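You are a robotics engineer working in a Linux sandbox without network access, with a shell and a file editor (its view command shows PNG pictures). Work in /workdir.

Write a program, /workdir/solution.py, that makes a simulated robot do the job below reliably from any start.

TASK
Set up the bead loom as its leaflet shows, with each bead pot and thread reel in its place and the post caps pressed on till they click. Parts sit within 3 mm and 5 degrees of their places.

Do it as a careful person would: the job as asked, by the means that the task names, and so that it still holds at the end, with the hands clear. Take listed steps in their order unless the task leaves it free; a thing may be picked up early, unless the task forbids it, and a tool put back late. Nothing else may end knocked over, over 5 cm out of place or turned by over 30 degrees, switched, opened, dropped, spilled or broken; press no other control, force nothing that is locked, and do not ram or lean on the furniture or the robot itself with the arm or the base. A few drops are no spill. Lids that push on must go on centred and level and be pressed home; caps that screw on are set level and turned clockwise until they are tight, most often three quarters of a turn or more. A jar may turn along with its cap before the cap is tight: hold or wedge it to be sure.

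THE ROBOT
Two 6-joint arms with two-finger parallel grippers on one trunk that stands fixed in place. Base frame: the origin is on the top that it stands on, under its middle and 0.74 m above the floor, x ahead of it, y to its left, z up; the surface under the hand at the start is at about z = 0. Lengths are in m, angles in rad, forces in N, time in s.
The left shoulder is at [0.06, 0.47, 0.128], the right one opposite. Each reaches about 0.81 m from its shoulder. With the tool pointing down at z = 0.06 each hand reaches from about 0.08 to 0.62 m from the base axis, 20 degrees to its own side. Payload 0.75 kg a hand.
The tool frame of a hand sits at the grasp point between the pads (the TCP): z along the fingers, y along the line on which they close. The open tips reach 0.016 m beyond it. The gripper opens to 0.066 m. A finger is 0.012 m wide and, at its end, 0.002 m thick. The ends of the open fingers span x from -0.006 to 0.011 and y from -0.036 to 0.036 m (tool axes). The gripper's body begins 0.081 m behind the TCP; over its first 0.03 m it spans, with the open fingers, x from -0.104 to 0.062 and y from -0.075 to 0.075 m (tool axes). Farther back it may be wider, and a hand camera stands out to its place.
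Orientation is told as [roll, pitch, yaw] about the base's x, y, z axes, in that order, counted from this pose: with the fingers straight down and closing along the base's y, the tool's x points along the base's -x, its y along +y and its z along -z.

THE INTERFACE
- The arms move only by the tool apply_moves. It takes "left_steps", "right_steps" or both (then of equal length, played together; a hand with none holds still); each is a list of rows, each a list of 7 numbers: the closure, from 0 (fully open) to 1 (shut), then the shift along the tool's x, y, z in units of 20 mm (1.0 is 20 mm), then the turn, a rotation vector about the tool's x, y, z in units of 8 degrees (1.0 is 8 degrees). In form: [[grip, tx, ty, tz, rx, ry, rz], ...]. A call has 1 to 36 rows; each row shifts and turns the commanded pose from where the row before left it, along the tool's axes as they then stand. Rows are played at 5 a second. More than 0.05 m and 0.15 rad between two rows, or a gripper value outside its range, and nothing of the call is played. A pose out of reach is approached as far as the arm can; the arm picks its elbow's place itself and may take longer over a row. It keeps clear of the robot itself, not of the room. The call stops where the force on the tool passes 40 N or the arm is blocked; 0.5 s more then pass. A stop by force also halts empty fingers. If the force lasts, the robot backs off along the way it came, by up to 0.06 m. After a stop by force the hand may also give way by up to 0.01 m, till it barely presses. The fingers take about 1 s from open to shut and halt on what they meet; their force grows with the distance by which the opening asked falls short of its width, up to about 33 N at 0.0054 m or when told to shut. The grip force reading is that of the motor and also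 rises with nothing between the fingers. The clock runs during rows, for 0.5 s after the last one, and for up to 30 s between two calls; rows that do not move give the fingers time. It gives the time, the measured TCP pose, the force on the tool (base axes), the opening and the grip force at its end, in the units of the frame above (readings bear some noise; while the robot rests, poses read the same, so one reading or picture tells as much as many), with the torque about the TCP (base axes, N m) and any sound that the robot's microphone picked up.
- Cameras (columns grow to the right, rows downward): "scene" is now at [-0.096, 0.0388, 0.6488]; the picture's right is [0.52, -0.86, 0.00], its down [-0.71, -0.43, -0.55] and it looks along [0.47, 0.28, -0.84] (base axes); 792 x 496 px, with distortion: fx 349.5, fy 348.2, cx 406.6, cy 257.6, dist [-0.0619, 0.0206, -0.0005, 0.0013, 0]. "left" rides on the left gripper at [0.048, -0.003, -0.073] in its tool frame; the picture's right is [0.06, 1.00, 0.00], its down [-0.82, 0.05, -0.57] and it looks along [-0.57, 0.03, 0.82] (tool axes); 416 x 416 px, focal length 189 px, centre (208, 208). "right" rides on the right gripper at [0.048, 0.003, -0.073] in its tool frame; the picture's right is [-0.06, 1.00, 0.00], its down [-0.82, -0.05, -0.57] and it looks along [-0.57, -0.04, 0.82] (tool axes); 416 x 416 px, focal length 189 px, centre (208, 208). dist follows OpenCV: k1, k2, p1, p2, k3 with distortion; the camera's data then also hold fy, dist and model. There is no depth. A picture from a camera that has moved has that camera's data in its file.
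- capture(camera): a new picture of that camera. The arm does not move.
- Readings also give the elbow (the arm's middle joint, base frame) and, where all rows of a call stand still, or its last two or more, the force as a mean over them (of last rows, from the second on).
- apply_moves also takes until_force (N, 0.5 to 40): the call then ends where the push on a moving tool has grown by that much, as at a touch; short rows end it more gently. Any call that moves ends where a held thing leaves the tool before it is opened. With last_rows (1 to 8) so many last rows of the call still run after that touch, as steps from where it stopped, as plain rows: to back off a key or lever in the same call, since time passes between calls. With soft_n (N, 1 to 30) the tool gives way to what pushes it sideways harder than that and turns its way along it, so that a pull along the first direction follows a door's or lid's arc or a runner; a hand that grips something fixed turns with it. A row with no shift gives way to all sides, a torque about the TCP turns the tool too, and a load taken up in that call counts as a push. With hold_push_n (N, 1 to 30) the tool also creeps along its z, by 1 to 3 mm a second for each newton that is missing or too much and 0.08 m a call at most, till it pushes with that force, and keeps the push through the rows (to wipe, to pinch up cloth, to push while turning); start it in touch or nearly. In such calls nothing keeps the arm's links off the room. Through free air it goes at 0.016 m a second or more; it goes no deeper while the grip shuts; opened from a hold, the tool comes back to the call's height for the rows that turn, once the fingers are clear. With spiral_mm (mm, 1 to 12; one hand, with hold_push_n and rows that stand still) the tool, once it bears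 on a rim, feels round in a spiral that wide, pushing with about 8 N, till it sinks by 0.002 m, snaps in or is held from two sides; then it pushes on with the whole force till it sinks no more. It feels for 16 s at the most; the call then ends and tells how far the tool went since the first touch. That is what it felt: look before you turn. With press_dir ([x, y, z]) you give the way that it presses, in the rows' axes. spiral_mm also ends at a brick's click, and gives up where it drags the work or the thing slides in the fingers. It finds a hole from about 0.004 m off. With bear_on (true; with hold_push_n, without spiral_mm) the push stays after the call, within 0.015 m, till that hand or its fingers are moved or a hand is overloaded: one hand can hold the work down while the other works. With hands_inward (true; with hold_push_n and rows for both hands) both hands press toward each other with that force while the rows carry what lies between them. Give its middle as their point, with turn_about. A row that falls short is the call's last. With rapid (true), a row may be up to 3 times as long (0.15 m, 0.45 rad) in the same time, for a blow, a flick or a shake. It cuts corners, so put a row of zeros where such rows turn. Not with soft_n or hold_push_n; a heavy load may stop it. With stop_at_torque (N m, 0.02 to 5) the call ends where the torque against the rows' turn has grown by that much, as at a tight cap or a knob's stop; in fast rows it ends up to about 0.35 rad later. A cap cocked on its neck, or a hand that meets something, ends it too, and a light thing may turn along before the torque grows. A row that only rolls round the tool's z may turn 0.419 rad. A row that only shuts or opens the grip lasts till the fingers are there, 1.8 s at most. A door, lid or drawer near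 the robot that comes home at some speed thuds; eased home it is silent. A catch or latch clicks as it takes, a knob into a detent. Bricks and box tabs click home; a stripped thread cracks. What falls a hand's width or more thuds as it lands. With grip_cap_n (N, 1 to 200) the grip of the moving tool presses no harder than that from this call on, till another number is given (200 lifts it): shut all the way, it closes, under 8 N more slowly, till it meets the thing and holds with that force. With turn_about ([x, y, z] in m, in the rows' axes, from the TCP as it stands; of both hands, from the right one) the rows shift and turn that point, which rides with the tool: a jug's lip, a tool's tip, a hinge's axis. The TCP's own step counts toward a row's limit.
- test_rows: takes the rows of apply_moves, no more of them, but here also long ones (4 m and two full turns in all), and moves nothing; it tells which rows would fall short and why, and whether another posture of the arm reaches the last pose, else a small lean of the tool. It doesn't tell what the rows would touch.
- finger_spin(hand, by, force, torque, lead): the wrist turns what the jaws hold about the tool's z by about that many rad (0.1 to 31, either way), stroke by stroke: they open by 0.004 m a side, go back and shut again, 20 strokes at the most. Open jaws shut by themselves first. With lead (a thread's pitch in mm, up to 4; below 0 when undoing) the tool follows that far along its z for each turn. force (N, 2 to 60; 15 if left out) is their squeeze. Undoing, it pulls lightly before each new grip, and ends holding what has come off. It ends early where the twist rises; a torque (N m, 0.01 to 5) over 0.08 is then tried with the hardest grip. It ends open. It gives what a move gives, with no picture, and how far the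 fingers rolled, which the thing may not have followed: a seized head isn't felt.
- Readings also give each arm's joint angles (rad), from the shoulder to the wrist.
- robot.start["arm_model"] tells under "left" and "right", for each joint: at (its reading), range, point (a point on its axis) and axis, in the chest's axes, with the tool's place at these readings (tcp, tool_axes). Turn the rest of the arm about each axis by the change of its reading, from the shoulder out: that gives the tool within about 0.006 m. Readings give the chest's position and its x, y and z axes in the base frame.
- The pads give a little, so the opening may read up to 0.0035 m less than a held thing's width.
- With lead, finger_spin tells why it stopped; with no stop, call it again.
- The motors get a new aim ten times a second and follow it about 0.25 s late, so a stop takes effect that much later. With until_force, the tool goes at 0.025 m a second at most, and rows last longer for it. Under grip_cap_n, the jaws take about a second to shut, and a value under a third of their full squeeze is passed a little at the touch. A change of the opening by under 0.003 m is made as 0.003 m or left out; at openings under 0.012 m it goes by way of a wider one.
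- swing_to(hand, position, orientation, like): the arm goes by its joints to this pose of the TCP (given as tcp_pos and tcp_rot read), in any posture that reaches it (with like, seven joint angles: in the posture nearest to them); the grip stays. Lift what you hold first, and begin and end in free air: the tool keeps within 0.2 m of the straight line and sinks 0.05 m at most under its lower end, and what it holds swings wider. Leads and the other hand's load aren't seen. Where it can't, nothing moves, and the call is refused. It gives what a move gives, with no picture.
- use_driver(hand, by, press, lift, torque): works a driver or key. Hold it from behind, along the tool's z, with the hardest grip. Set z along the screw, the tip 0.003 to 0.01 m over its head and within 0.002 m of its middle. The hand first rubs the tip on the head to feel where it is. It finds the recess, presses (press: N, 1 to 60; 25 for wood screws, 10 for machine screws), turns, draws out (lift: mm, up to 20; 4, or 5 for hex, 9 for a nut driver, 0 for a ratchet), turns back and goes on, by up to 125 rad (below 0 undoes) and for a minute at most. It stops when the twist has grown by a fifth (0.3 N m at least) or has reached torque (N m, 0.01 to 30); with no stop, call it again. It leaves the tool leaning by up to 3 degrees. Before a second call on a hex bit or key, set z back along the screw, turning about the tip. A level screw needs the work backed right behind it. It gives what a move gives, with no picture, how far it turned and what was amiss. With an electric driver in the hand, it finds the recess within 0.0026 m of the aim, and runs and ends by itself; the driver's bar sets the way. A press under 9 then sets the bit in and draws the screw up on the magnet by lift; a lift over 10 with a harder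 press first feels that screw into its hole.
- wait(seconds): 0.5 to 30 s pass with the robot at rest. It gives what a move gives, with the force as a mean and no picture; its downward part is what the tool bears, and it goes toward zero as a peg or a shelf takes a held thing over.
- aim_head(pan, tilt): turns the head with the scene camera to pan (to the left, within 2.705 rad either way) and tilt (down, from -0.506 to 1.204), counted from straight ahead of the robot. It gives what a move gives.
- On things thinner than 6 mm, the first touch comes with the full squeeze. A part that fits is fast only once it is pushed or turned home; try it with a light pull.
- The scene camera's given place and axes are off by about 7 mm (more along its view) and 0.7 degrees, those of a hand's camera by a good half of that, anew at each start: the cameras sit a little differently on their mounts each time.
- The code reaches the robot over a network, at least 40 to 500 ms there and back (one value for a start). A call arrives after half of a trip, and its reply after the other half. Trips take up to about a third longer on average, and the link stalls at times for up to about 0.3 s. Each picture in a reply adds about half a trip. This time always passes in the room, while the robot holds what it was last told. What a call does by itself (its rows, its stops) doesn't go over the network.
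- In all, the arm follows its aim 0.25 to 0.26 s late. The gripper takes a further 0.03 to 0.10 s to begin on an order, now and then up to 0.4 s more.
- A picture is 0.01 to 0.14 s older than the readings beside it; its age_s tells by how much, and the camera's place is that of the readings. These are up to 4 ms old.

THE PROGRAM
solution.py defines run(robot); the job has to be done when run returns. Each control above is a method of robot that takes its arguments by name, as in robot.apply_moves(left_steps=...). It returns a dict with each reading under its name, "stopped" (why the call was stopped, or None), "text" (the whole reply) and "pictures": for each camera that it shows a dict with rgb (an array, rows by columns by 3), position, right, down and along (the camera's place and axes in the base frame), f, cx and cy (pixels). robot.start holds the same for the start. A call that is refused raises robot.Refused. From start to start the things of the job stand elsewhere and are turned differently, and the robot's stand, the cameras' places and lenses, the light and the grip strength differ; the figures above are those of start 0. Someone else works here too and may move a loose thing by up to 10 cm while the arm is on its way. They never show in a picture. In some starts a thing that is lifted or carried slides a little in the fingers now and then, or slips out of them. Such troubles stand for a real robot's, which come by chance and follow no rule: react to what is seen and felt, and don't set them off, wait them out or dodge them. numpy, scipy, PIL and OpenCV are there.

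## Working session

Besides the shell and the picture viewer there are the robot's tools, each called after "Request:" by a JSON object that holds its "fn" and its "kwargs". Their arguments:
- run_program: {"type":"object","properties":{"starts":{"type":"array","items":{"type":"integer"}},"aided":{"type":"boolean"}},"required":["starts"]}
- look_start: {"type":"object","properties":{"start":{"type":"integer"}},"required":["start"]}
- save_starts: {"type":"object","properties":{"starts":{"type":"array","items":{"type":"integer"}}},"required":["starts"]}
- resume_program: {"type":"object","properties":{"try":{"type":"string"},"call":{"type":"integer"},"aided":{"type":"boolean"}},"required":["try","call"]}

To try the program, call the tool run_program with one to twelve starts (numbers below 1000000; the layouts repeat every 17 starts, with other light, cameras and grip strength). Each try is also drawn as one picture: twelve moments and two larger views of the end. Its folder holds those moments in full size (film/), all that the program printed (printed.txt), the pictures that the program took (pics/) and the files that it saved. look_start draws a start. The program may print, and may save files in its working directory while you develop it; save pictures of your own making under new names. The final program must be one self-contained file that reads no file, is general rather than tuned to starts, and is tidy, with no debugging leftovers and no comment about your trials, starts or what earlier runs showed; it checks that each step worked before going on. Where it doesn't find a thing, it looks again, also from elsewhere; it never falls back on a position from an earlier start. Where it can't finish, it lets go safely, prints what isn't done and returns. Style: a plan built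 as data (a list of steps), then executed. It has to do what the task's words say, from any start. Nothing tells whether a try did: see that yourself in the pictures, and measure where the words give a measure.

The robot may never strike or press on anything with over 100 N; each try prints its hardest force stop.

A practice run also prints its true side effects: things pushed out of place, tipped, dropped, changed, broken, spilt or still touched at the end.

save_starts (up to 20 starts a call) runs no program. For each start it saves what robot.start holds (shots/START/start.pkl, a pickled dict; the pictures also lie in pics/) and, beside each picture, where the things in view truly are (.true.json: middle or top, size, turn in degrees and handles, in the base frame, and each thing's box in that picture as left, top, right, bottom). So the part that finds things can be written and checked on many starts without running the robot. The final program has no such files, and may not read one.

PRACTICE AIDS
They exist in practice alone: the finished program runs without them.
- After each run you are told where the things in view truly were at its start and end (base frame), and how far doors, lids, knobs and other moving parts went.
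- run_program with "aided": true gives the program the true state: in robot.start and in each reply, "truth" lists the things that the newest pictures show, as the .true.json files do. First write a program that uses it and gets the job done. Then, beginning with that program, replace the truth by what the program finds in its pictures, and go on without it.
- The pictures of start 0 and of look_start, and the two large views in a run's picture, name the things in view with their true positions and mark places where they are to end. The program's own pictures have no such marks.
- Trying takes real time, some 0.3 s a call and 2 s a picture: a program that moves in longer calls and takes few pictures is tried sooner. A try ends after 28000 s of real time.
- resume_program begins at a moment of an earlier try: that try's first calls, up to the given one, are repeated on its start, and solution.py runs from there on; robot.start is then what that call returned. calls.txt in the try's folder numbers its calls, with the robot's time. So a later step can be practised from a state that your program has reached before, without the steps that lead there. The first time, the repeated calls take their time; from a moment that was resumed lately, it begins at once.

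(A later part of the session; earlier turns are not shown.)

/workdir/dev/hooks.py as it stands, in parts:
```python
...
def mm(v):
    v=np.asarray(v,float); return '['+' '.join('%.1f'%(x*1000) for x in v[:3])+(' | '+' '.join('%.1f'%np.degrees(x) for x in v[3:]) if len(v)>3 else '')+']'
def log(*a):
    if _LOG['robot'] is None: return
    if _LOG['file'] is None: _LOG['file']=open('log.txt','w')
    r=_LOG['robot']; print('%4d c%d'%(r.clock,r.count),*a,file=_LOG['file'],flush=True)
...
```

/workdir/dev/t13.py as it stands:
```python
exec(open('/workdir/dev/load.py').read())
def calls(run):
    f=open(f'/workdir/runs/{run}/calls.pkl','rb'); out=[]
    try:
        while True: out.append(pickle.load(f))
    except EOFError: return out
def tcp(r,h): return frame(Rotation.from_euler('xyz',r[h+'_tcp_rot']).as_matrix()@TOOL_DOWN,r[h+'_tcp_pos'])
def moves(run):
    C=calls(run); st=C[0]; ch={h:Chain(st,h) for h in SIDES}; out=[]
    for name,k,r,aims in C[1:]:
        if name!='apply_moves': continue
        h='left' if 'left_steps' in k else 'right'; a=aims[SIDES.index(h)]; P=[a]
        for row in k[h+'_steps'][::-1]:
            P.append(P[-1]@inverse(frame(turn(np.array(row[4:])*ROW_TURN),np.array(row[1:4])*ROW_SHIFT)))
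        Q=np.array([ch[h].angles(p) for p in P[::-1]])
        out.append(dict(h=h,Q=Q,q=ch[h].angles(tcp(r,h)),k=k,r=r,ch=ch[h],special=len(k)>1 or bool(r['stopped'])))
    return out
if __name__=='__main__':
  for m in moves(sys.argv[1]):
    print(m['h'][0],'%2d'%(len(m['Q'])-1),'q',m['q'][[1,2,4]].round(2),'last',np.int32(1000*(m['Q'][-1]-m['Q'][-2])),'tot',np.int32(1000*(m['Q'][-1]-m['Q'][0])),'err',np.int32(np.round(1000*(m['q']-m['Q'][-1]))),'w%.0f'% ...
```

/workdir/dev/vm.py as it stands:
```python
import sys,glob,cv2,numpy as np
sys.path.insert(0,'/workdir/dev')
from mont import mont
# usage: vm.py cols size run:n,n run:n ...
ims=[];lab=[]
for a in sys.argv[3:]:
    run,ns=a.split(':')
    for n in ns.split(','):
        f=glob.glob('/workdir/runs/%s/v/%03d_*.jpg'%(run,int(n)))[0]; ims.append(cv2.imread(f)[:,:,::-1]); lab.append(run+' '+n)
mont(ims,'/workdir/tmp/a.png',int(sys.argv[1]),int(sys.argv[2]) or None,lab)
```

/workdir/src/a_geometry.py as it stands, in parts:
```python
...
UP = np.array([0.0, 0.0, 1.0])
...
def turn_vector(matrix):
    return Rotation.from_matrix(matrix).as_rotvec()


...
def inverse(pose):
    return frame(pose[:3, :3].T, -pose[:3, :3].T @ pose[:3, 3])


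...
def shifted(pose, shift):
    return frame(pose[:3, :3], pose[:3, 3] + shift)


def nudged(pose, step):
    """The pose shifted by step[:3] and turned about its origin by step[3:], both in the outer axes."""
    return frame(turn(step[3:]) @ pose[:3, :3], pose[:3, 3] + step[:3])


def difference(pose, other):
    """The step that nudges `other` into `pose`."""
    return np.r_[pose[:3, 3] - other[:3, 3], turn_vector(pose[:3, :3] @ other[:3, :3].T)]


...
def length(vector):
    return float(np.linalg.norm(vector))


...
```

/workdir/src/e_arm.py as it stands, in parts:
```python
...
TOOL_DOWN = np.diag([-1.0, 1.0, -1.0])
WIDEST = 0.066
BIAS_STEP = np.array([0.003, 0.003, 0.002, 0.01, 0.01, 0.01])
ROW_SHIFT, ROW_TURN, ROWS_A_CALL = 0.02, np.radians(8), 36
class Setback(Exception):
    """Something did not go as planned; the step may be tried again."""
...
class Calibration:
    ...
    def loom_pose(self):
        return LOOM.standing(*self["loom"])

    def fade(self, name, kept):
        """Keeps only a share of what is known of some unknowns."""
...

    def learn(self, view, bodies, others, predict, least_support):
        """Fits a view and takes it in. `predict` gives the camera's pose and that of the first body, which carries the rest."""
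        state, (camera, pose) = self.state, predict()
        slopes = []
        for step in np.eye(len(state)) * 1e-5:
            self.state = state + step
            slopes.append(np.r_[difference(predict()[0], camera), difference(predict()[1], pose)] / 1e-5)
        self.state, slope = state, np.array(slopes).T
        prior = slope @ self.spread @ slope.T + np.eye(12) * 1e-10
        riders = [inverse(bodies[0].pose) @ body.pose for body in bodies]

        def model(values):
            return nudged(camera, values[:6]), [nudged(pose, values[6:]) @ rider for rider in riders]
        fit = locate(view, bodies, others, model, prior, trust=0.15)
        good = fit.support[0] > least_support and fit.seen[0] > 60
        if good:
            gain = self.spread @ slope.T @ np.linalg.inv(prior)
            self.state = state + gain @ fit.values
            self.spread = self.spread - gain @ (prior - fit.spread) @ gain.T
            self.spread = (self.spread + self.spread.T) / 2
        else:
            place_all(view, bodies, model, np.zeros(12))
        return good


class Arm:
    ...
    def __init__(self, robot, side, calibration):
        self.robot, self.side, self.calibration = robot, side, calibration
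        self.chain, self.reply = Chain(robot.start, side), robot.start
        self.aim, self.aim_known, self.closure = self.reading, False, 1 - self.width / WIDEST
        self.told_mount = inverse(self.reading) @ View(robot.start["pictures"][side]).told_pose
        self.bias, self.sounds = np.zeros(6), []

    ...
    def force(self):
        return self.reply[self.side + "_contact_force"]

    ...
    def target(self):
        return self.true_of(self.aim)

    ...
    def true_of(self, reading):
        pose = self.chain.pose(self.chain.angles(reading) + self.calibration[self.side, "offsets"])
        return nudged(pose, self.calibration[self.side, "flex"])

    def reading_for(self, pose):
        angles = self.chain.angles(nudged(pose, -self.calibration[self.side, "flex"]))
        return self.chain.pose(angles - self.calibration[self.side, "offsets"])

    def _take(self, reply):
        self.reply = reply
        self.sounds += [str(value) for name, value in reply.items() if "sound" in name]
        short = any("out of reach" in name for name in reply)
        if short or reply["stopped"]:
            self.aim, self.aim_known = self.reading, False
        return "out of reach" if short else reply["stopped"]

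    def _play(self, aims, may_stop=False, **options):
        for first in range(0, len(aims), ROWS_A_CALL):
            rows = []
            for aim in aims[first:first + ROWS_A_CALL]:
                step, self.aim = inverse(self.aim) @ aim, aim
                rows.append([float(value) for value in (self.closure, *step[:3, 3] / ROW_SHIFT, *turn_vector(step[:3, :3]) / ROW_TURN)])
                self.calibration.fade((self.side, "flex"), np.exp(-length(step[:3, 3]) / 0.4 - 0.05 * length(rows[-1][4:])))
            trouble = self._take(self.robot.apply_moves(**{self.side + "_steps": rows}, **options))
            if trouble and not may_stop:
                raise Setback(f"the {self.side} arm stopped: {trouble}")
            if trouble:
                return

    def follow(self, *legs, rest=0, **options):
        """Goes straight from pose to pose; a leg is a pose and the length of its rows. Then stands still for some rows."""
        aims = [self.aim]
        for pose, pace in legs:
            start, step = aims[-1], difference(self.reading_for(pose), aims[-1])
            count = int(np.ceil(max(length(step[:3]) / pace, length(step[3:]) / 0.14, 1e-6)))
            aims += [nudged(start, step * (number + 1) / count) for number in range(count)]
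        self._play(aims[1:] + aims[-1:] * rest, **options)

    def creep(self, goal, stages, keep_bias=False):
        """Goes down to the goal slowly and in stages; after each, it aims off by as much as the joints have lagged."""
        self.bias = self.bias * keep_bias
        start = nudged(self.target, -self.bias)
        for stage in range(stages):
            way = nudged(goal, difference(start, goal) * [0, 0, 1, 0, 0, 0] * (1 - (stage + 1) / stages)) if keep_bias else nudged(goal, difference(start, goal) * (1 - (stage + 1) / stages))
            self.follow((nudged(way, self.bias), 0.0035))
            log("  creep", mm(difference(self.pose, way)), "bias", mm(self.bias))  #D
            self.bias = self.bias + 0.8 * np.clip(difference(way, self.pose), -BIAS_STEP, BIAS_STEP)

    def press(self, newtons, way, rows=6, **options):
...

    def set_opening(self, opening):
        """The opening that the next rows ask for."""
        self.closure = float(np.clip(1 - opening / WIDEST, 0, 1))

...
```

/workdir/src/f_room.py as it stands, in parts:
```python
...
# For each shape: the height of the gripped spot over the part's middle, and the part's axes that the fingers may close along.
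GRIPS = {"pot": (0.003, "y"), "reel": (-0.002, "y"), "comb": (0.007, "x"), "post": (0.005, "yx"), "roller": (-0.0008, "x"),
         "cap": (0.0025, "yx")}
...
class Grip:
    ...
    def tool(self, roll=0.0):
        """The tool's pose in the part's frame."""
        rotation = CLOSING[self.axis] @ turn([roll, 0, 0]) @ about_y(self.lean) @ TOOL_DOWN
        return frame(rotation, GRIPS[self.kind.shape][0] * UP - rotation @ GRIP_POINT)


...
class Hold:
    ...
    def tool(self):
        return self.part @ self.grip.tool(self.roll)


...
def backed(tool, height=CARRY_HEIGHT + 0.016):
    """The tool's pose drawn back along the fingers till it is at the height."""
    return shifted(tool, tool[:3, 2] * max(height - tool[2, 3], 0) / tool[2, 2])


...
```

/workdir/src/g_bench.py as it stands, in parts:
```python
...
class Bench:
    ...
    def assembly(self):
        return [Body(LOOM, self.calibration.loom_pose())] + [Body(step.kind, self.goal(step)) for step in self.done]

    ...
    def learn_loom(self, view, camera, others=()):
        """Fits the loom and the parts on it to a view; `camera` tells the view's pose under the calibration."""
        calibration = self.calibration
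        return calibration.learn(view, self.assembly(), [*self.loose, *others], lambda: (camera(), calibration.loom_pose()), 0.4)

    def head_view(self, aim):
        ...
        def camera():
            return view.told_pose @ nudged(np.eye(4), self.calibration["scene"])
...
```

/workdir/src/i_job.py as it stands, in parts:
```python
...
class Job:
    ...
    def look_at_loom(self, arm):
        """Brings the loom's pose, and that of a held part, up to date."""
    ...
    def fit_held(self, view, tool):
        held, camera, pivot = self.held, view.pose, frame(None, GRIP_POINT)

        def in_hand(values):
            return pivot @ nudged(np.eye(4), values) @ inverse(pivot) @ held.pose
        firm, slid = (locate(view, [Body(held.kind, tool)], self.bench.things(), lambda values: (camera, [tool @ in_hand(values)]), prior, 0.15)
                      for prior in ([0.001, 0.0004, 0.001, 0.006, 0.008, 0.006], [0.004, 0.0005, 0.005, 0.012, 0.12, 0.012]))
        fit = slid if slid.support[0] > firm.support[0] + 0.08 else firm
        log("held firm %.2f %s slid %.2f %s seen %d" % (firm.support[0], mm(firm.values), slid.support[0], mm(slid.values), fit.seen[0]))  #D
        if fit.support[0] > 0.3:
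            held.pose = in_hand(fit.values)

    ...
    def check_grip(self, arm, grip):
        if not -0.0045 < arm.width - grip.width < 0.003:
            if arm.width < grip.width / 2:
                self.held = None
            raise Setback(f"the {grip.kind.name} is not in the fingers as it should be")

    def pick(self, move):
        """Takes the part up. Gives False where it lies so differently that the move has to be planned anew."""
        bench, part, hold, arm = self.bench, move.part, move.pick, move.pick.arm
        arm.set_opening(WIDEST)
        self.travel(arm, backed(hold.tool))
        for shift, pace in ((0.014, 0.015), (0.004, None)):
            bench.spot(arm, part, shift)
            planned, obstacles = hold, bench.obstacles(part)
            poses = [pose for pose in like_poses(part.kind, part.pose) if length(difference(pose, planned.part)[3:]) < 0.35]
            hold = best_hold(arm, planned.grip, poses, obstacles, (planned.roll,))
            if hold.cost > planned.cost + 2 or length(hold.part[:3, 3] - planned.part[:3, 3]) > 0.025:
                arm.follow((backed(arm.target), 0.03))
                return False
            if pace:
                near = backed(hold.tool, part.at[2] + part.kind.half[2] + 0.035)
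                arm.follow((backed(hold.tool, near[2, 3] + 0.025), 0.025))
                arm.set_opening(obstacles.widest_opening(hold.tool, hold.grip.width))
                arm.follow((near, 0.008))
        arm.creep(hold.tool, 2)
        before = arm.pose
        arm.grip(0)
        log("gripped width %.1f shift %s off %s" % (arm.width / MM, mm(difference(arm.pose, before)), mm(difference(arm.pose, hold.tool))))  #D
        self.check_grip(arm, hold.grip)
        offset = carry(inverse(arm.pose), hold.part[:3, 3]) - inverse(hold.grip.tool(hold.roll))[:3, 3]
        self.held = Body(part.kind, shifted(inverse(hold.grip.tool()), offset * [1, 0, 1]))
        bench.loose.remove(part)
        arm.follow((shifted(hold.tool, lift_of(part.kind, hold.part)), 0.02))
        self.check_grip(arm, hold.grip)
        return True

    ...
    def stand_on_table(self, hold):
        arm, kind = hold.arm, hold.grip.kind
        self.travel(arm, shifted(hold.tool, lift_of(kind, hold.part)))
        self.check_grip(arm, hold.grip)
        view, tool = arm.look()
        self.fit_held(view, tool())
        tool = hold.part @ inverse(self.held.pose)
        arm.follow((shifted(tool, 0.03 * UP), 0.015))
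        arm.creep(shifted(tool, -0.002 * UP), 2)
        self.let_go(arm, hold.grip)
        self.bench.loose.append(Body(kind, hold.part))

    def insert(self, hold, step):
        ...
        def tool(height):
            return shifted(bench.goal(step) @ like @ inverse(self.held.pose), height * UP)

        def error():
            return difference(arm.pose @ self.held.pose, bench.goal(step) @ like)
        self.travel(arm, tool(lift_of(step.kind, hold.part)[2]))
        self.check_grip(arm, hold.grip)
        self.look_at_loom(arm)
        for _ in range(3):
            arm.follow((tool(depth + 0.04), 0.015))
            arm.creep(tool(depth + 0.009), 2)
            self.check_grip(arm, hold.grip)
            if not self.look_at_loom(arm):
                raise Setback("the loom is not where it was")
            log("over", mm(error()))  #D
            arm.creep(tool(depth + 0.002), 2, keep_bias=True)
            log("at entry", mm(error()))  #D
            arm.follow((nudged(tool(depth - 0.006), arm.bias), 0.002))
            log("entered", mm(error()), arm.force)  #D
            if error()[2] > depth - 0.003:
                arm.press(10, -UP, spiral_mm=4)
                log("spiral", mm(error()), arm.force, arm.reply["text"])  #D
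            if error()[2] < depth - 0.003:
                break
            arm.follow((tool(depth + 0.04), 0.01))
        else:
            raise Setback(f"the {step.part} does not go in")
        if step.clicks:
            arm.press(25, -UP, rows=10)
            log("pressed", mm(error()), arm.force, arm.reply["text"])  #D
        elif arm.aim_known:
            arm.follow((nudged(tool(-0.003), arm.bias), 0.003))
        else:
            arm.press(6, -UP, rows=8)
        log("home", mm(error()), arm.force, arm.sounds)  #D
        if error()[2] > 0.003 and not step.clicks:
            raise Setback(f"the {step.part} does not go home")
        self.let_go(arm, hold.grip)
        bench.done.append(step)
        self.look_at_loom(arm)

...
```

```bash
cd /workdir
python3 - <<'E'
p='/workdir/src/e_arm.py'; s=open(p).read()
s=s.replace('''        self.aim, self.aim_known, self.closure = self.reading, False, 1 - self.width / WIDEST
''','''        self.aim, self.wish, self.aim_known = self.reading, self.reading, False     # as commanded, and as meant to be read
        self.heading, self.closure = np.zeros(6), 0.0
''')
s=s.replace("return self.true_of(self.aim)","return self.true_of(self.wish)")
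a=s.index('    def _take(self'); b=s.index('    def set_opening')
s=s[:a]+'''    def _take(self, reply):
        self.reply = reply
        self.sounds += [str(value) for name, value in reply.items() if "sound" in name]
        short = any("out of reach" in name for name in reply)
        if short or reply["stopped"]:
            self._lose_aim()
        return "out of reach" if short else reply["stopped"]

    def _lose_aim(self):
        self.aim, self.wish, self.aim_known = self.reading, self.reading, False

    def _play(self, aims, may_stop=False, **options):
        rows = []
        for aim in aims:
            start, step = self.aim, difference(aim, self.aim)
            count = int(np.ceil(max(length(step[:3]) / 0.048, length(step[3:]) / 0.145, 1e-6)))
            for number in range(count):
                after = nudged(start, step * (number + 1) / count)
                row, self.aim = inverse(self.aim) @ after, after
                rows.append([float(value) for value in (self.closure, *row[:3, 3] / ROW_SHIFT, *turn_vector(row[:3, :3]) / ROW_TURN)])
            self.calibration.fade((self.side, "flex"), np.exp(-length(step[:3]) / 0.4 - length(step[3:]) / 2.8))
        for first in range(0, len(rows), ROWS_A_CALL):
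            trouble = self._take(self.robot.apply_moves(**{self.side + "_steps": rows[first:first + ROWS_A_CALL]}, **options))
            if trouble and not may_stop:
                raise Setback(f"the {self.side} arm stopped: {trouble}")
            if trouble:
                return

    def _aim_for(self, wish):
        """The command that makes up for the shoulder's and the elbow's sag, which is greater when they lift."""
        angles = self.chain.angles(wish)
        self.heading, self.wish = np.clip(self.heading + (angles - self.chain.angles(self.wish)) / 0.003, -1, 1), wish
        lever, lifting = np.sin(angles[1]), (1 - self.heading) / 2
        return self.chain.pose(angles - [0, 0.002 + 0.007 * lever + (0.025 + 0.009 * lever) * lifting[1], 0.016 * lifting[2] - 0.003, 0, 0, 0])

    def follow(self, *legs, **options):
        """Goes straight from pose to pose; a leg is a pose and the length of its rows."""
        aims = []
        for pose, pace in legs:
            start, step = self.wish, difference(self.reading_for(pose), self.wish)
            count = int(np.ceil(max(length(step[:3]) / pace, length(step[3:]) / 0.14, 1e-6)))
            aims += [self._aim_for(nudged(start, step * (number + 1) / count)) for number in range(count)]
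        self._play(aims, **options)

    def creep(self, *stages):
        """Goes slowly through the poses; after each, it aims off by as much as the joints have lagged."""
        for pose in stages:
            self.follow((nudged(pose, self.bias), 0.0035))
            log("  creep", mm(difference(self.pose, pose)), "bias", mm(self.bias))  #D
            self.bias = self.bias + 0.8 * np.clip(difference(pose, self.pose), -BIAS_STEP, BIAS_STEP)

    def press(self, newtons, way, rows=6, **options):
        """Pushes along `way` with a held force."""
        self._play([self.aim] * rows, may_stop=True, hold_push_n=newtons,
                   press_dir=[float(value) for value in self.pose[:3, :3].T @ way], **options)
        self._lose_aim()

    def touch(self, way, newtons):
        """Goes along `way` till the push has grown by so much, and gives way again."""
        self._play([shifted(self.aim, way * share) for share in np.linspace(0, 1, 1 + int(np.ceil(length(way) / 0.002)))[1:]],
                   may_stop=True, until_force=newtons)
        self._lose_aim()

    def anchor(self):
        """In free air, gives the arm an absolute command where the last one isn't known."""
        self.bias = np.zeros(6)
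        if not self.aim_known:
            self._lose_aim()
            angles = Rotation.from_matrix(self.aim[:3, :3] @ TOOL_DOWN).as_euler("xyz")
            try:
                self.aim_known = True
                self._take(self.robot.swing_to(hand=self.side, position=self.aim[:3, 3].tolist(), orientation=angles.tolist(),
                                               like=list(self.reply[self.side + "_joint angles"])))
            except self.robot.Refused:
                self.aim_known = False

'''+s[b:]
s=s.replace("BIAS_STEP = np.array([0.003, 0.003, 0.002,","BIAS_STEP = np.array([0.003, 0.003, 0.004,")
open(p,'w').write(s)

p='/workdir/src/f_room.py'; s=open(p).read()
s=s.replace('"pot": (0.003, "y"), "reel": (-0.002, "y")','"pot": (0.007, "y"), "reel": (0.002, "y")')
open(p,'w').write(s)

p='/workdir/src/e_arm.py'; s=open(p).read()
s=s.replace('''    def learn(self''','''    def loosen(self, name, spreads):
        """Allows for a change in some unknowns."""
        self.spread[self.slots[name], self.slots[name]] += np.diag(np.square(spreads))

    def learn(self''')
open(p,'w').write(s)

p='/workdir/src/g_bench.py'; s=open(p).read()
s=s.replace('''        calibration = self.calibration
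        return calibration.learn(view, self.assembly(), [*self.loose, *others], lambda: (camera(), calibration.loom_pose()), 0.4)
''','''        calibration, spread = self.calibration, self.calibration.spread.copy()
        for slack in (0, 0.003, 0.008):
            calibration.loosen("loom", [slack, slack, 5 * slack])
            if calibration.learn(view, self.assembly(), [*self.loose, *others], lambda: (camera(), calibration.loom_pose()), 0.5):
                return True
        calibration.spread = spread
        return False
''')
open(p,'w').write(s)

p='/workdir/src/i_job.py'; s=open(p).read()
s=s.replace("([0.001, 0.0004, 0.001, 0.006, 0.008, 0.006],","([0.0012, 0.0004, 0.0015, 0.006, 0.015, 0.006],")
s=s.replace("        arm.creep(hold.tool, 2)\n","        arm.creep(*(backed(hold.tool, hold.tool[2, 3] + height) for height in (0.016, 0.006, 0)))\n")
s=s.replace("        arm.creep(shifted(tool, -0.002 * UP), 2)\n","        arm.creep(*(shifted(tool, height * UP) for height in (0.014, 0.005, -0.002)))\n")
a=s.index("        for _ in range(3):\n            arm.follow((tool(depth + 0.04)"); b=s.index("        if error()[2] > 0.003 and not step.clicks")
s=s[:a]+'''        for _ in range(3):
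            arm.anchor()
            arm.follow((tool(depth + 0.035), 0.015))
            arm.creep(tool(depth + 0.019), tool(depth + 0.009))
            self.check_grip(arm, hold.grip)
            if not self.look_at_loom(arm):
                raise Setback("the loom is not where it was")
            log("over", mm(error()))  #D
            arm.creep(tool(depth + 0.005), tool(depth + 0.0015))
            log("at entry", mm(error()))  #D
            arm.follow((nudged(tool(depth - 0.005), arm.bias), 0.002))
            log("entered", mm(error()), arm.force)  #D
            bench.calibration.loosen("loom", [0.0007, 0.0007, 0.004])
            if error()[2] > depth - 0.003:
                arm.press(8, -UP, spiral_mm=3)
                log("spiral", mm(error()), arm.force, [v for k, v in arm.reply.items() if "went" in k])  #D
                bench.calibration.loosen("loom", [0.002, 0.002, 0.01])
            if error()[2] < depth - 0.003:
                break
            arm.follow((shifted(arm.pose, 0.03 * UP), 0.01))
        else:
            raise Setback(f"the {step.part} does not go in")
        if step.clicks:
            arm.press(25, -UP, rows=10)
            log("pressed", mm(error()), arm.force, arm.reply["text"])  #D
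        elif arm.aim_known:
            arm.follow((nudged(tool(-0.002), arm.bias), 0.003))
        if not arm.aim_known:
            arm.touch(-(max(error()[2], 0) + 0.008) * UP, 6)
        log("home", mm(error()), arm.force, arm.sounds)  #D
'''+s[b:]
open(p,'w').write(s)
E
python3 dev/build.py
```

```text
1674 lines
```

Request:
{"fn": "run_program", "kwargs": {"starts": [9,12,15], "aided": true}}

```text
start 9: the program crashed; ended at 483 s after 282 calls; force stops 0; side effects: none; picture: runs/011_start9/film.png
truly, at the start (base frame, m): loom base middle [0.286, 0.142, 0.024], turned -92.0 degrees; slotted post middle [0.073, 0.16, 0.032], turned -41.0 degrees; slotted post middle [0.136, 0.061, 0.032], turned -28.0 degrees; slotted post middle [0.324, 0.417, 0.032], turned -147.0 degrees; slotted post middle [0.186, 0.434, 0.032], turned 89.0 degrees; warp roller middle [0.394, 0.229, 0.012], turned 5.0 degrees; warp comb middle [0.431, 0.37, 0.03], turned -152.0 degrees; warp roller middle [0.392, 0.025, 0.012], turned 3.0 degrees; warp comb middle [0.382, 0.508, 0.03], turned -148.0 degrees; red bead pot middle [0.34, -0.1, 0.014], turned -58.0 degrees; white bead pot middle [0.371, -0.176, 0.014], turned 100.0 degrees; blue bead pot middle [0.459, -0.1, 0.014], turned -5.0 degrees; black thread reel middle [0.451, 0.016, 0.019], turned -62.0 degrees; yellow thread reel middle [0.456, 0.152, 0.019], turned -20.0 degrees; post cap middle [0.159, 0.179, 0.008], turned 63.0 degrees; post cap middle [0.049, -0.092, 0.008], turned 168.0 degrees
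truly, at the end (base frame, m): loom base middle [0.284, 0.142, 0.024], turned -91.0 degrees; slotted post middle [0.073, 0.16, 0.032], turned -41.0 degrees; slotted post middle [0.332, 0.286, 0.051], turned 89.0 degrees; slotted post middle [0.241, 0.288, 0.051], turned 89.0 degrees; slotted post middle [0.236, -0.003, 0.051], turned -91.0 degrees; warp roller middle [0.394, 0.229, 0.012], turned 5.0 degrees; warp comb middle [0.286, 0.244, 0.049], turned -91.0 degrees; warp roller middle [0.392, 0.025, 0.012], turned 3.0 degrees; warp comb middle [0.282, 0.04, 0.049], turned -91.0 degrees; red bead pot middle [0.259, 0.198, 0.033], turned -95.0 degrees; white bead pot middle [0.259, 0.142, 0.033], turned -82.0 degrees; blue bead pot middle [0.258, 0.086, 0.033], turned 65.0 degrees; black thread reel middle [0.321, 0.176, 0.038], turned -63.0 degrees; yellow thread reel middle [0.32, 0.106, 0.038], turned 14.0 degrees; post cap middle [0.159, 0.179, 0.008], turned 63.0 degrees; post cap middle [0.049, -0.092, 0.008], turned 168.0 degrees
Traceback (most recent call last):
  File "solution.py", line 1612, in run
    job.carry_out(step)
    ~~~~~~~~~~~~~^^^^^^
  File "solution.py", line 1598, in carry_out
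    if not self.pick(move):
           ~~~~~~~~~^^^^^^
  File "solution.py", line 1502, in pick
    bench.spot(arm, part, shift)
    ~~~~~~~~~~^^^^^^^^^^^^^^^^^^
  File "solution.py", line 1287, in spot
    raise Setback(f"the {kind.name} is not where it was")
<run_path>.Setback: the post is not where it was

start 12: the program crashed; ended at 117 s after 52 calls; force stops 0; side effects: none; picture: runs/011_start12/film.png
truly, at the start (base frame, m): loom base middle [0.27, 0.13, 0.024], turned -90.0 degrees; slotted post middle [0.308, 0.424, 0.032], turned 71.0 degrees; slotted post middle [0.147, 0.344, 0.032], turned 86.0 degrees; slotted post middle [0.351, 0.364, 0.032], turned -133.0 degrees; slotted post middle [0.366, 0.53, 0.032], turned -6.0 degrees; warp roller middle [0.44, 0.171, 0.012], turned 3.0 degrees; warp comb middle [0.213, 0.484, 0.03], turned 30.0 degrees; warp roller middle [0.411, -0.001, 0.012], turned -4.0 degrees; warp comb middle [0.42, 0.418, 0.03], turned 95.0 degrees; red bead pot middle [0.49, -0.207, 0.014], turned -108.0 degrees; white bead pot middle [0.098, -0.02, 0.014], turned 93.0 degrees; blue bead pot middle [0.26, -0.129, 0.014], turned -69.0 degrees; black thread reel middle [0.412, 0.293, 0.019], turned 112.0 degrees; yellow thread reel middle [0.414, 0.361, 0.019], turned 89.0 degrees; post cap middle [0.138, -0.094, 0.008], turned -70.0 degrees; post cap middle [0.148, 0.116, 0.008], turned -3.0 degrees
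truly, at the end (base frame, m): loom base middle [0.27, 0.131, 0.024], turned -90.0 degrees; slotted post middle [0.308, 0.424, 0.032], turned 71.0 degrees; slotted post middle [0.147, 0.344, 0.032], turned 86.0 degrees; slotted post middle [0.351, 0.364, 0.032], turned -133.0 degrees; slotted post middle [0.366, 0.53, 0.032], turned -6.0 degrees; warp roller middle [0.44, 0.171, 0.012], turned 3.0 degrees; warp comb middle [0.213, 0.484, 0.03], turned 30.0 degrees; warp roller middle [0.411, -0.001, 0.012], turned -4.0 degrees; warp comb middle [0.42, 0.418, 0.03], turned 95.0 degrees; red bead pot middle [0.245, 0.187, 0.033], turned 36.0 degrees; white bead pot middle [0.079, -0.077, 0.014], turned 100.0 degrees; blue bead pot middle [0.26, -0.129, 0.014], turned -69.0 degrees; post cap middle [0.138, -0.094, 0.008], turned -70.0 degrees; post cap middle [0.148, 0.116, 0.008], turned -3.0 degrees; post cap middle [0.18, -0.178, 0.008], turned -58.0 degrees; post cap middle [0.439, -0.144, 0.008], turned -10.0 degrees
Traceback (most recent call last):
  File "solution.py", line 1612, in run
    job.carry_out(step)
    ~~~~~~~~~~~~~^^^^^^
  File "solution.py", line 1598, in carry_out
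    if not self.pick(move):
           ~~~~~~~~~^^^^^^
  File "solution.py", line 1502, in pick
    bench.spot(arm, part, shift)
    ~~~~~~~~~~^^^^^^^^^^^^^^^^^^
  File "solution.py", line 1287, in spot
    raise Setback(f"the {kind.name} is not where it was")
<run_path>.Setback: the white pot is not where it was

start 15: the program crashed; ended at 98 s after 56 calls; force stops 0; side effects: loom pot red is still touched; picture: runs/011_start15/film.png
truly, at the start (base frame, m): loom base middle [0.27, 0.13, 0.024], turned -90.0 degrees; slotted post middle [0.47, 0.376, 0.032], turned -115.0 degrees; slotted post middle [0.07, 0.318, 0.032], turned 47.0 degrees; slotted post middle [0.134, 0.185, 0.032], turned 67.0 degrees; slotted post middle [0.127, 0.302, 0.032], turned 50.0 degrees; warp roller middle [0.448, 0.176, 0.012], turned -7.0 degrees; warp comb middle [0.368, 0.459, 0.03], turned 117.0 degrees; warp roller middle [0.367, -0.02, 0.012], turned 2.0 degrees; warp comb middle [0.248, 0.527, 0.03], turned -35.0 degrees; red bead pot middle [0.361, -0.157, 0.014], turned -81.0 degrees; white bead pot middle [0.471, -0.199, 0.014], turned -155.0 degrees; blue bead pot middle [0.43, -0.117, 0.014], turned 162.0 degrees; black thread reel middle [0.132, 0.008, 0.019], turned 56.0 degrees; yellow thread reel middle [0.425, 0.296, 0.019], turned 95.0 degrees; post cap middle [0.462, -0.033, 0.008], turned -97.0 degrees; post cap middle [0.239, -0.213, 0.008], turned -36.0 degrees
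truly, at the end (base frame, m): loom base middle [0.263, 0.218, 0.024], turned -91.0 degrees; slotted post middle [0.47, 0.376, 0.032], turned -115.0 degrees; slotted post middle [0.07, 0.318, 0.032], turned 47.0 degrees; slotted post middle [0.134, 0.185, 0.032], turned 67.0 degrees; slotted post middle [0.127, 0.302, 0.032], turned 50.0 degrees; warp roller middle [0.448, 0.176, 0.012], turned -7.0 degrees; warp comb middle [0.368, 0.459, 0.03], turned 117.0 degrees; warp roller middle [0.367, -0.02, 0.012], turned 2.0 degrees; warp comb middle [0.248, 0.527, 0.03], turned -35.0 degrees; red bead pot middle [0.245, 0.186, 0.049], turned -44.0 degrees; white bead pot middle [0.471, -0.199, 0.014], turned -155.0 degrees; blue bead pot middle [0.43, -0.117, 0.014], turned 162.0 degrees; black thread reel middle [0.132, 0.008, 0.019], turned 56.0 degrees; post cap middle [0.462, -0.033, 0.008], turned -97.0 degrees; post cap middle [0.239, -0.213, 0.008], turned -36.0 degrees; post cap middle [0.183, -0.093, 0.008], turned -109.0 degrees
Traceback (most recent call last):
  File "solution.py", line 1612, in run
    job.carry_out(step)
    ~~~~~~~~~~~~~^^^^^^
  File "solution.py", line 1601, in carry_out
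    return self.insert(move.put, step)
           ~~~~~~~~~~~^^^^^^^^^^^^^^^^
  File "solution.py", line 1562, in insert
    raise Setback("the loom is not where it was")
<run_path>.Setback: the loom is not where it was
```

```bash
cd /workdir; grep -v creep runs/011_start9/log.txt | cut -c1-210 | tail -n +9
```

```text
  40 c21 008_survey missing [] leaflets 2 merits post:0.72 post:0.70 comb:0.67 reel:0.60 cpu 9
  40 c21     loom err [-0.5 0.4 0.0] 0.1; cap err [15.8 -70.8 0.0] -82.6; cap err [-0.5 0.8 0.0] 0.5; roller err [1.6 1.4 -0.5] -0.3
  40 c21 == red pot at -56, -26 mm final left from [340.5 -99.4 14.0] axis y lean -24 roll 0.00 cost 1.4 0.9 cpu 9
  48 c23 009_spot merit 0.64 support 0.83 moved [1.5 -1.8 0.0 | 0.0 0.0 -0.0] red pot err [2.0 -1.2 0.0] 0.0
  49 c24 == red pot at -56, -26 mm final left from [342.0 -101.2 14.0] axis y lean -36 roll 0.00 cost 1.4 1.5 cpu 10
  52 c26 010_spot merit 0.68 support 0.80 moved [1.7 0.1 0.0 | 0.0 0.0 0.0] red pot err [3.7 -1.1 0.0] 0.0
  55 c29 011_spot merit 0.50 support 0.60 moved [0.9 -0.2 0.0 | 0.0 0.0 -0.0] red pot err [4.6 -1.4 0.0] 0.0
  62 c33 gripped width 34.2 shift [1.0 -1.3 0.8 | -0.5 -0.3 0.1] off [1.8 -2.0 1.9 | -0.4 -0.4 0.3]
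  69 c36 held firm 0.54 [-1.3 0.0 -1.9 | 0.0 0.2 -0.0] slid 0.60 [-0.9 0.0 -2.8 | 0.0 0.5 -0.0] seen 387
  69 c36 012_loom seen True red pot err [1.4 -1.2 -1.7] 0.0; loom err [-0.2 0.3 0.0] 0.1
  74 c40 held firm 0.59 [0.2 0.0 -0.5 | 0.0 0.2 -0.0] slid 0.61 [0.5 -0.0 -0.9 | 0.0 0.5 -0.0] seen 372
  74 c40 013_loom seen True red pot err [0.3 -1.3 -0.8] 0.0; loom err [-0.0 0.3 0.0] 0.1
  74 c40 over [-0.6 0.9 16.9 | 0.1 -0.2 -0.3]
  77 c42 at entry [0.1 0.4 8.0 | -0.2 -0.1 0.2]
  78 c43 entered [-0.3 -2.8 2.5 | -0.4 0.1 -0.0] [1.2, -2.9, 3.8]
  79 c44 home [-0.4 -2.8 -0.5 | -0.3 0.0 -0.3] [0.2, -0.8, 7.6] []
  84 c46 let go, off [1.0 -1.0 0.3 | -0.0 -0.3 -0.1]
  84 c47 014_loom seen True loom err [0.1 0.6 0.0] 0.1
  84 c47 == white pot at 0, -26 mm final right from [371.0 -176.1 14.0] axis y lean -36 roll 0.00 cost 1.3 1.6 cpu 11
  94 c50 015_spot merit 0.65 support 0.79 moved [-1.8 -3.6 0.0 | 0.0 0.0 -0.0] white pot err [-1.9 -3.7 0.0] 0.0
  98 c53 016_spot merit 0.43 support 0.52 moved [-1.3 -0.5 0.0 | 0.0 0.0 0.0] white pot err [-3.2 -4.2 0.0] 0.0
 104 c57 gripped width 34.2 shift [1.1 -1.3 0.7 | -0.1 -0.2 -0.3] off [0.7 -1.9 -1.0 | 0.1 -0.3 -0.0]
 113 c60 held firm 0.36 [0.3 0.0 -0.0 | -0.0 0.0 0.0] slid 0.56 [1.3 0.0 -4.9 | -0.0 5.0 0.0] seen 163
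 113 c60 017_loom seen True white pot err [-1.8 0.0 1.7] 0.0; loom err [-0.4 0.6 0.0] -0.1
 118 c64 held firm 0.63 [0.3 -0.0 -0.0 | 0.0 0.0 -0.0] slid 0.70 [0.4 -0.0 -0.8 | 0.0 -0.3 -0.0] seen 155
 118 c64 018_loom seen True white pot err [0.1 -0.3 1.8] 0.0; loom err [-0.5 0.6 0.0] -0.1
 118 c64 over [-0.6 -1.2 13.1 | -0.7 0.2 0.1]
 120 c66 at entry [1.2 -0.4 6.0 | 0.2 0.0 -0.1]
 122 c67 entered [1.3 -0.4 5.4 | 0.3 -0.0 -0.1] [-1.0, -5.7, 4.5]
 134 c68 !! apply_moves stopped in row 6 (right hand): it sank and bears again, or is held from two sides; the commanded pose is now the measured one {}
 134 c68 spiral [2.6 -4.4 -0.4 | 1.4 0.0 -0.5] [0.7, 0.6, 2.4] [[0.0013, -0.0049, -0.0061]]
 135 c69 !! apply_moves stopped in row 4 (right hand): the force on the tool changed by as much as was asked; the commanded pose now lies on the row's line, as far along as the tool got {}
 135 c69 home [2.6 -4.4 -0.4 | 1.4 -0.1 -0.3] [0.9, 1.4, 2.2] []
 139 c71 let go, off [0.7 0.7 6.7 | 0.8 -0.1 -0.3]
 139 c72 019_loom seen True loom err [0.1 1.0 0.0] -0.1
 139 c72 == blue pot at 56, -26 mm final right from [460.4 -100.4 14.0] axis y lean -24 roll 0.00 cost 0.4 1.2 cpu 12
 144 c75 020_spot merit 0.82 support 0.88 moved [-2.4 -0.5 0.0 | 0.0 0.0 0.0] blue pot err [-1.0 -0.9 0.0] 0.0
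 148 c78 021_spot merit 0.61 support 0.67 moved [0.8 0.3 0.0 | 0.0 0.0 -0.0] blue pot err [-0.2 -0.6 0.0] 0.0
 155 c82 gripped width 34.2 shift [1.9 1.8 1.1 | 0.6 -0.6 -0.2] off [2.2 2.2 0.9 | 0.4 -0.3 -0.1]
 160 c85 held firm 0.55 [0.7 -0.0 -0.2 | 0.0 -0.2 -0.0] slid 0.66 [1.8 0.1 -4.2 | 0.0 -1.6 0.0] seen 409
 160 c85 022_loom seen True blue pot err [-2.0 1.1 1.8] 0.0; loom err [-0.1 1.1 0.0] -0.0
 165 c89 held firm 0.70 [-0.0 0.1 -0.1 | 0.0 -0.2 0.0] slid 0.66 [-0.1 0.1 -0.2 | 0.0 -0.6 0.0] seen 378
 165 c89 023_loom seen True blue pot err [-0.7 1.2 1.4] 0.0; loom err [-0.1 1.1 0.0] -0.1
 165 c89 over [0.2 -1.0 16.1 | -0.2 -0.0 -0.2]
 167 c91 at entry [0.2 -0.3 5.7 | 0.1 0.3 -0.2]
 169 c92 entered [0.8 -0.6 2.3 | -0.0 0.2 -0.3] [1.0, -1.6, 4.7]
 170 c93 home [0.6 -0.6 0.7 | -0.0 0.2 -0.3] [0.5, -2.4, 9.5] []
 173 c95 let go, off [-0.5 2.2 -2.5 | -0.3 0.1 0.3]
 173 c96 024_loom seen True loom err [-0.4 1.0 0.0] -0.1
 173 c96 == black reel at -35, 36 mm final left from [453.0 16.7 19.0] axis y lean -24 roll 0.00 cost 0.4 0.4 cpu 13
 182 c99 025_spot merit 0.73 support 0.85 moved [-2.1 -2.3 0.0 | 0.0 0.0 -0.0] black reel err [-0.0 -1.6 0.0] 0.0
 185 c102 026_spot merit 0.79 support 0.87 moved [-0.2 -0.7 0.0 | 0.0 0.0 0.0] black reel err [-0.3 -2.2 0.0] 0.0
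 191 c106 gripped width 27.7 shift [1.6 -2.1 0.5 | -0.6 -0.5 -0.0] off [1.4 -2.1 1.1 | -0.5 -0.3 -0.1]
 196 c109 held firm 0.87 [-1.2 0.0 -0.7 | 0.0 -0.0 -0.0] slid 0.87 [-1.3 0.1 -0.9 | 0.0 -0.6 -0.0] seen 189
 196 c109 027_loom seen True black reel err [1.5 -0.8 -1.3] 0.0; loom err [0.0 0.9 0.0] -0.1
 201 c113 held firm 0.87 [-0.1 0.0 -0.1 | 0.0 -0.0 -0.0] slid 0.88 [-0.0 0.1 -0.3 | 0.0 -0.5 -0.0] seen 209
 201 c113 028_loom seen True black reel err [1.5 -1.2 -0.8] 0.0; loom err [0.2 0.9 0.0] -0.1
 201 c113 over [-0.4 0.7 35.5 | 0.1 0.3 0.2]
 204 c115 at entry [0.7 0.3 27.9 | 0.2 -0.1 -0.2]
 205 c116 entered [0.3 -1.4 24.4 | -0.5 -0.3 -0.1] [1.4, -2.6, 6.7]
 225 c117 spiral [-1.3 -0.8 -2.5 | -1.0 -0.3 0.2] [-0.9, -4.4, 10.1] [[-0.0016, 0.0021, -0.0008]]
 226 c118 !! apply_moves stopped in row 3 (left hand): the force on the tool changed by as much as was asked; the commanded pose now lies on the row's line, as far along as the tool got {}
 226 c118 home [-1.3 -0.8 -2.6 | -1.3 -0.4 0.3] [-2.1, 2.2, 1.8] []
 229 c120 let go, off [-0.2 -1.2 5.1 | -0.5 -0.7 -0.0]
 229 c121 029_loom seen True loom err [0.5 0.7 0.0] -0.6
 229 c121 == yellow reel at 35, 36 mm final left from [459.5 153.6 19.0] axis y lean 0 roll 0.00 cost 0.1 0.0 cpu 14
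 234 c124 030_spot merit 0.64 support 0.76 moved [-2.7 -3.0 0.0 | 0.0 0.0 -0.0] yellow reel err [0.9 -1.4 0.0] 0.0
 237 c127 031_spot merit 0.71 support 0.82 moved [-0.3 -0.4 0.0 | 0.0 0.0 0.0] yellow reel err [0.5 -1.8 0.0] 0.0
 244 c131 gripped width 27.4 shift [0.2 -0.3 -1.2 | -0.0 -0.3 0.0] off [0.1 -0.9 -0.4 | -0.1 -0.1 0.1]
 249 c134 held firm 0.84 [-0.3 -0.0 0.3 | -0.0 -0.2 0.0] slid 0.83 [-0.4 -0.0 0.3 | -0.0 -1.1 -0.0] seen 250
 249 c134 032_loom seen True yellow reel err [1.2 0.2 0.7] 0.0; loom err [0.9 0.3 0.0] -0.6
 253 c138 held firm 0.82 [-0.2 0.0 0.1 | -0.0 -0.1 0.0] slid 0.81 [0.1 -0.0 -0.4 | -0.0 -1.1 -0.0] seen 254
 253 c138 033_loom seen True yellow reel err [0.5 0.2 0.6] 0.0; loom err [0.9 -0.0 0.0] -0.6
 253 c138 over [0.2 0.4 37.5 | -0.1 -0.1 -0.0]
 256 c140 at entry [1.0 -0.3 27.6 | -0.0 -0.2 0.1]
 257 c141 entered [-0.5 -0.1 21.4 | 0.1 -0.1 -0.0] [0.9, -1.8, 3.2]
 260 c142 home [-0.6 -0.4 -0.5 | -0.1 -0.2 -0.0] [2.0, -2.0, 10.9] []
 263 c144 let go, off [-0.6 -0.0 -5.1 | 0.1 0.1 0.2]
 263 c145 034_loom seen True loom err [1.1 0.1 0.0] -0.6
 263 c145 == comb at -102, 0 mm final left from [432.9 371.4 30.0] axis x lean 0 roll 0.00 cost 0.1 0.1 cpu 15
 266 c147 035_spot merit 0.51 support 0.79 moved [0.6 -1.8 0.0 | 0.0 0.0 -0.9] comb err [2.6 -0.4 0.0] -1.4
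 270 c150 036_spot merit 0.48 support 0.76 moved [-0.3 -0.5 0.0 | 0.0 0.0 0.2] comb err [2.2 -1.0 0.0] -1.2
 277 c154 gripped width 21.3 shift [-1.2 -0.1 -1.6 | 0.0 0.0 -0.2] off [-1.2 0.4 -1.8 | 0.1 -0.0 0.2]
 283 c157 held firm 0.63 [0.2 -0.1 2.0 | -0.0 0.2 -0.0] slid 0.60 [0.0 0.0 3.0 | -0.0 -0.2 -0.0] seen 847
 283 c157 037_loom seen True comb err [2.0 1.0 0.5] -0.5; loom err [0.8 0.2 0.0] -0.5
 288 c161 held firm 0.68 [-0.1 0.0 0.4 | -0.0 -0.0 0.0] slid 0.68 [-0.1 0.0 0.5 | -0.0 -0.2 0.0] seen 866
 288 c161 038_loom seen True comb err [1.2 -0.1 -0.4] -0.5; loom err [0.5 0.0 0.0] -0.5
 288 c161 over [0.3 0.7 20.7 | 0.1 0.2 -0.1]
 291 c163 at entry [-0.3 0.9 13.2 | -0.2 -0.0 -0.0]
 292 c164 entered [0.3 -0.5 6.2 | -0.2 -0.0 -0.1] [0.7, -0.8, 3.7]
 293 c165 home [-0.6 -0.5 -1.0 | -0.2 -0.2 -0.0] [-0.7, 2.7, 5.3] []
 297 c167 let go, off [-1.1 2.6 -2.7 | -0.1 -0.3 0.1]
 297 c168 039_loom seen True loom err [0.5 0.2 0.0] -0.4
 297 c168 == comb at 102, 0 mm final left from [383.6 511.1 30.0] axis x lean 0 roll 0.00 cost 0.1 0.2 cpu 17
 301 c170 040_spot merit 0.54 support 0.80 moved [1.4 -2.0 0.0 | 0.0 0.0 -0.3] comb err [3.0 1.1 0.0] -0.5
 304 c173 041_spot merit 0.51 support 0.76 moved [0.1 -0.3 0.0 | 0.0 0.0 -0.1] comb err [3.1 0.8 0.0] -0.6
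 312 c177 gripped width 21.3 shift [-1.1 -0.1 -1.6 | -0.1 0.3 -0.0] off [-2.2 -0.8 -2.5 | -0.2 -0.0 -0.1]
 319 c180 held firm 0.60 [0.1 -0.1 2.1 | -0.0 0.2 -0.1] slid 0.63 [0.0 -0.1 3.1 | -0.1 0.2 -0.3] seen 868
 319 c180 042_loom seen True comb err [1.1 0.6 1.7] -0.2; loom err [0.7 0.1 0.0] -0.4
 325 c184 held firm 0.64 [0.1 -0.0 0.4 | -0.0 0.2 -0.0] slid 0.66 [0.2 -0.0 0.5 | -0.0 0.4 -0.1] seen 879
 325 c184 043_loom seen True comb err [-0.1 0.4 0.7] -0.4; loom err [0.9 -0.2 0.0] -0.4
 325 c184 over [0.3 1.2 18.9 | 0.3 0.4 -0.0]
 327 c186 at entry [0.8 0.7 12.8 | -0.1 0.1 0.0]
 329 c187 entered [-0.7 -0.7 7.6 | -0.1 0.1 0.0] [1.1, -1.1, 3.2]
 330 c188 home [-1.0 -1.1 -0.2 | -0.1 -0.1 -0.0] [2.9, -1.3, 5.5] []
 333 c190 let go, off [-2.1 -0.2 -5.1 | 0.2 -0.0 -0.0]
 333 c191 044_loom seen True loom err [0.9 0.0 0.0] -0.4
 333 c191 == post at -145, -46 mm final left from [325.5 418.9 32.0] axis y lean 0 roll 0.00 cost 0.1 0.1 cpu 19
 337 c193 045_spot merit 0.86 support 0.91 moved [0.2 -1.7 0.0 | 0.0 0.0 -2.8] post err [1.7 0.2 0.0] -0.4
 340 c196 046_spot merit 0.68 support 0.77 moved [0.4 0.1 0.0 | 0.0 0.0 0.9] post err [2.1 0.3 0.0] 0.5
 347 c200 gripped width 21.3 shift [-0.5 -0.8 -1.5 | 0.0 0.0 0.2] off [-1.2 0.5 -1.0 | 0.0 0.1 0.2]
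 356 c203 held firm 0.56 [0.0 0.1 0.7 | 0.0 -0.3 0.0] slid 0.92 [-1.4 0.0 3.6 | 0.1 0.6 -0.0] seen 211
 356 c203 047_loom seen True post err [2.4 -0.5 -1.4] -1.1; loom err [0.8 -0.2 0.0] -0.4
 361 c207 held firm 0.86 [-0.1 -0.0 0.1 | 0.0 0.2 -0.0] slid 0.87 [-0.5 -0.0 0.7 | 0.1 0.6 -0.0] seen 203
 361 c207 048_loom seen True post err [2.0 -1.2 -2.0] -0.6; loom err [0.6 -0.4 0.0] -0.4
 361 c207 over [0.2 0.3 19.8 | 0.4 0.1 -0.2]
 363 c209 at entry [0.4 0.3 13.8 | -0.1 -0.1 0.1]
 365 c210 entered [0.1 -0.6 7.6 | -0.1 -0.0 0.1] [-0.4, 0.0, 6.2]
 366 c211 home [-0.2 -1.3 -0.8 | -0.2 0.1 0.1] [0.5, -0.8, 3.5] []
 370 c213 let go, off [-1.7 -0.3 0.5 | -0.1 -0.2 -0.1]
 370 c214 049_loom seen True loom err [0.8 -0.2 0.0] -0.5
 370 c214 == post at -145, 46 mm final left from [135.5 61.4 32.0] axis y lean -24 roll 0.00 cost 2.3 0.5 cpu 20
 375 c216 050_spot merit 0.76 support 0.96 moved [-1.7 0.1 0.0 | 0.0 0.0 -3.0] post err [-2.2 0.5 0.0] -0.7
 377 c219 051_spot merit 0.79 support 0.93 moved [-0.3 0.1 0.0 | 0.0 0.0 -0.4] post err [-2.5 0.6 0.0] -1.1
 385 c223 gripped width 20.9 shift [-1.1 0.9 -2.3 | 0.2 -0.1 0.1] off [-0.8 -0.0 -1.8 | -0.0 -0.1 -0.0]
 391 c226 held firm 0.43 [-1.3 -0.0 -1.2 | 0.0 0.2 -0.0] slid 0.86 [-0.4 0.0 0.1 | 0.0 -5.7 -0.0] seen 241
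 391 c226 052_loom seen True post err [1.7 -1.9 -1.7] -1.0; loom err [0.9 0.1 0.0] -0.4
 396 c230 held firm 0.82 [0.1 -0.0 0.1 | 0.0 -0.0 -0.0] slid 0.83 [0.1 -0.0 0.1 | 0.0 0.0 -0.0] seen 253
 396 c230 053_loom seen True post err [2.0 -2.4 -1.7] -0.3; loom err [0.8 0.1 0.0] -0.4
 396 c230 over [-1.3 0.4 20.4 | -0.1 0.2 0.1]
 398 c232 at entry [1.3 0.7 14.5 | 0.2 -0.1 0.1]
 400 c233 entered [-0.0 -1.2 8.4 | -0.1 -0.1 0.1] [0.9, 0.3, 6.7]
 401 c234 home [-1.0 -2.2 -0.5 | -0.2 -0.1 -0.1] [1.6, -1.7, 4.8] []
 405 c236 let go, off [-2.2 1.0 -0.6 | -0.0 -0.1 -0.3]
 405 c237 054_loom seen True loom err [0.9 0.1 0.0] -0.4
 405 c237 == post at 145, -46 mm RELAY to [440.0 475.0 32.0] left from [186.7 434.9 32.0] axis x lean 24 roll 0.00 cost 0.4 0.4 cpu 21
 410 c239 055_spot merit 0.38 support 0.67 moved [2.0 1.0 0.0 | 0.0 0.0 2.3] post err [2.7 1.9 0.0] -0.7
 412 c242 056_spot merit 0.38 support 0.73 moved [0.6 -0.5 0.0 | 0.0 0.0 -0.3] post err [3.2 1.4 0.0] -1.0
 420 c246 gripped width 25.1 shift [-0.0 -0.3 -0.7 | -0.0 -0.1 -0.0] off [0.9 -1.4 -1.8 | 0.1 -0.1 0.2]
 426 c249 held firm 0.39 [0.1 -0.0 0.1 | 0.0 0.1 -0.0] slid 0.92 [-1.8 -0.0 5.0 | 0.0 0.2 -0.0] seen 181
 436 c255 let go, off [1.0 2.1 0.4 | -0.1 -0.2 0.3]
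 436 c255 == post at 145, -46 mm final left from [440.0 475.0 32.0] axis y lean -12 roll 0.00 cost 0.1 0.6 cpu 21
 442 c257 057_spot merit 0.72 support 0.80 moved [-1.2 1.6 0.0 | 0.0 0.0 -1.4] post err [0.8 0.6 0.0] -2.4
 444 c260 058_spot merit 0.61 support 0.70 moved [1.0 -0.1 0.0 | 0.0 0.0 -0.4] post err [1.8 0.5 0.0] -2.9
 452 c264 gripped width 21.3 shift [0.4 -0.3 -0.2 | 0.1 -0.1 0.2] off [-0.1 0.0 0.4 | -0.1 -0.0 0.2]
 458 c267 held firm 0.31 [-0.7 0.1 -0.6 | -0.0 0.0 0.0] slid 0.75 [2.2 0.1 9.3 | -0.0 -5.9 0.0] seen 215
 458 c267 059_loom seen True post err [0.2 1.6 -2.4] -1.0; loom err [0.8 -0.3 0.0] -0.4
 463 c271 held firm 0.75 [-0.0 0.0 0.4 | -0.0 -0.1 0.0] slid 0.94 [-4.4 -0.0 -1.7 | 0.0 6.7 -0.0] seen 253
 463 c271 060_loom seen True post err [-0.2 -1.1 -0.1] -0.6; loom err [0.6 -0.4 0.0] -0.4
 463 c271 over [-1.8 -0.8 23.0 | 6.9 -0.2 -0.2]
 466 c273 at entry [1.4 0.9 12.1 | 0.3 0.1 0.2]
 467 c274 entered [0.4 -1.9 11.1 | -0.6 -0.2 -0.3] [1.4, -4.1, 2.0]
 471 c275 !! apply_moves stopped in row 6 (left hand): it sank and bears again, or is held from two sides; the commanded pose is now the measured one {}
 471 c275 spiral [-0.2 -2.9 -1.4 | -1.8 -0.4 -0.3] [0.6, 1.3, 3.5] [[-0.0004, 0.0004, -0.0114]]
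 473 c276 !! apply_moves stopped in row 4 (left hand): the force on the tool changed by as much as was asked; the commanded pose now lies on the row's line, as far along as the tool got {}
 473 c276 home [-0.1 -3.0 -1.4 | -2.0 -0.4 -0.3] [-0.1, 1.7, 2.2] []
 476 c278 let go, off [-1.2 -2.6 7.4 | -1.1 -0.3 -0.1]
 476 c279 061_loom seen True loom err [0.8 -0.5 0.0] -0.3
 476 c279 == post at 145, 46 mm RELAY to [390.0 -100.0 32.0] left from [72.7 161.5 32.0] axis x lean -36 roll 0.00 cost 1.4 0.8 cpu 23
 482 c282 062_spot merit 0.22 support 0.53 moved [-2.4 -4.1 0.0 | 0.0 0.0 79.6] post err [-2.7 -2.6 0.0] 78.8
```

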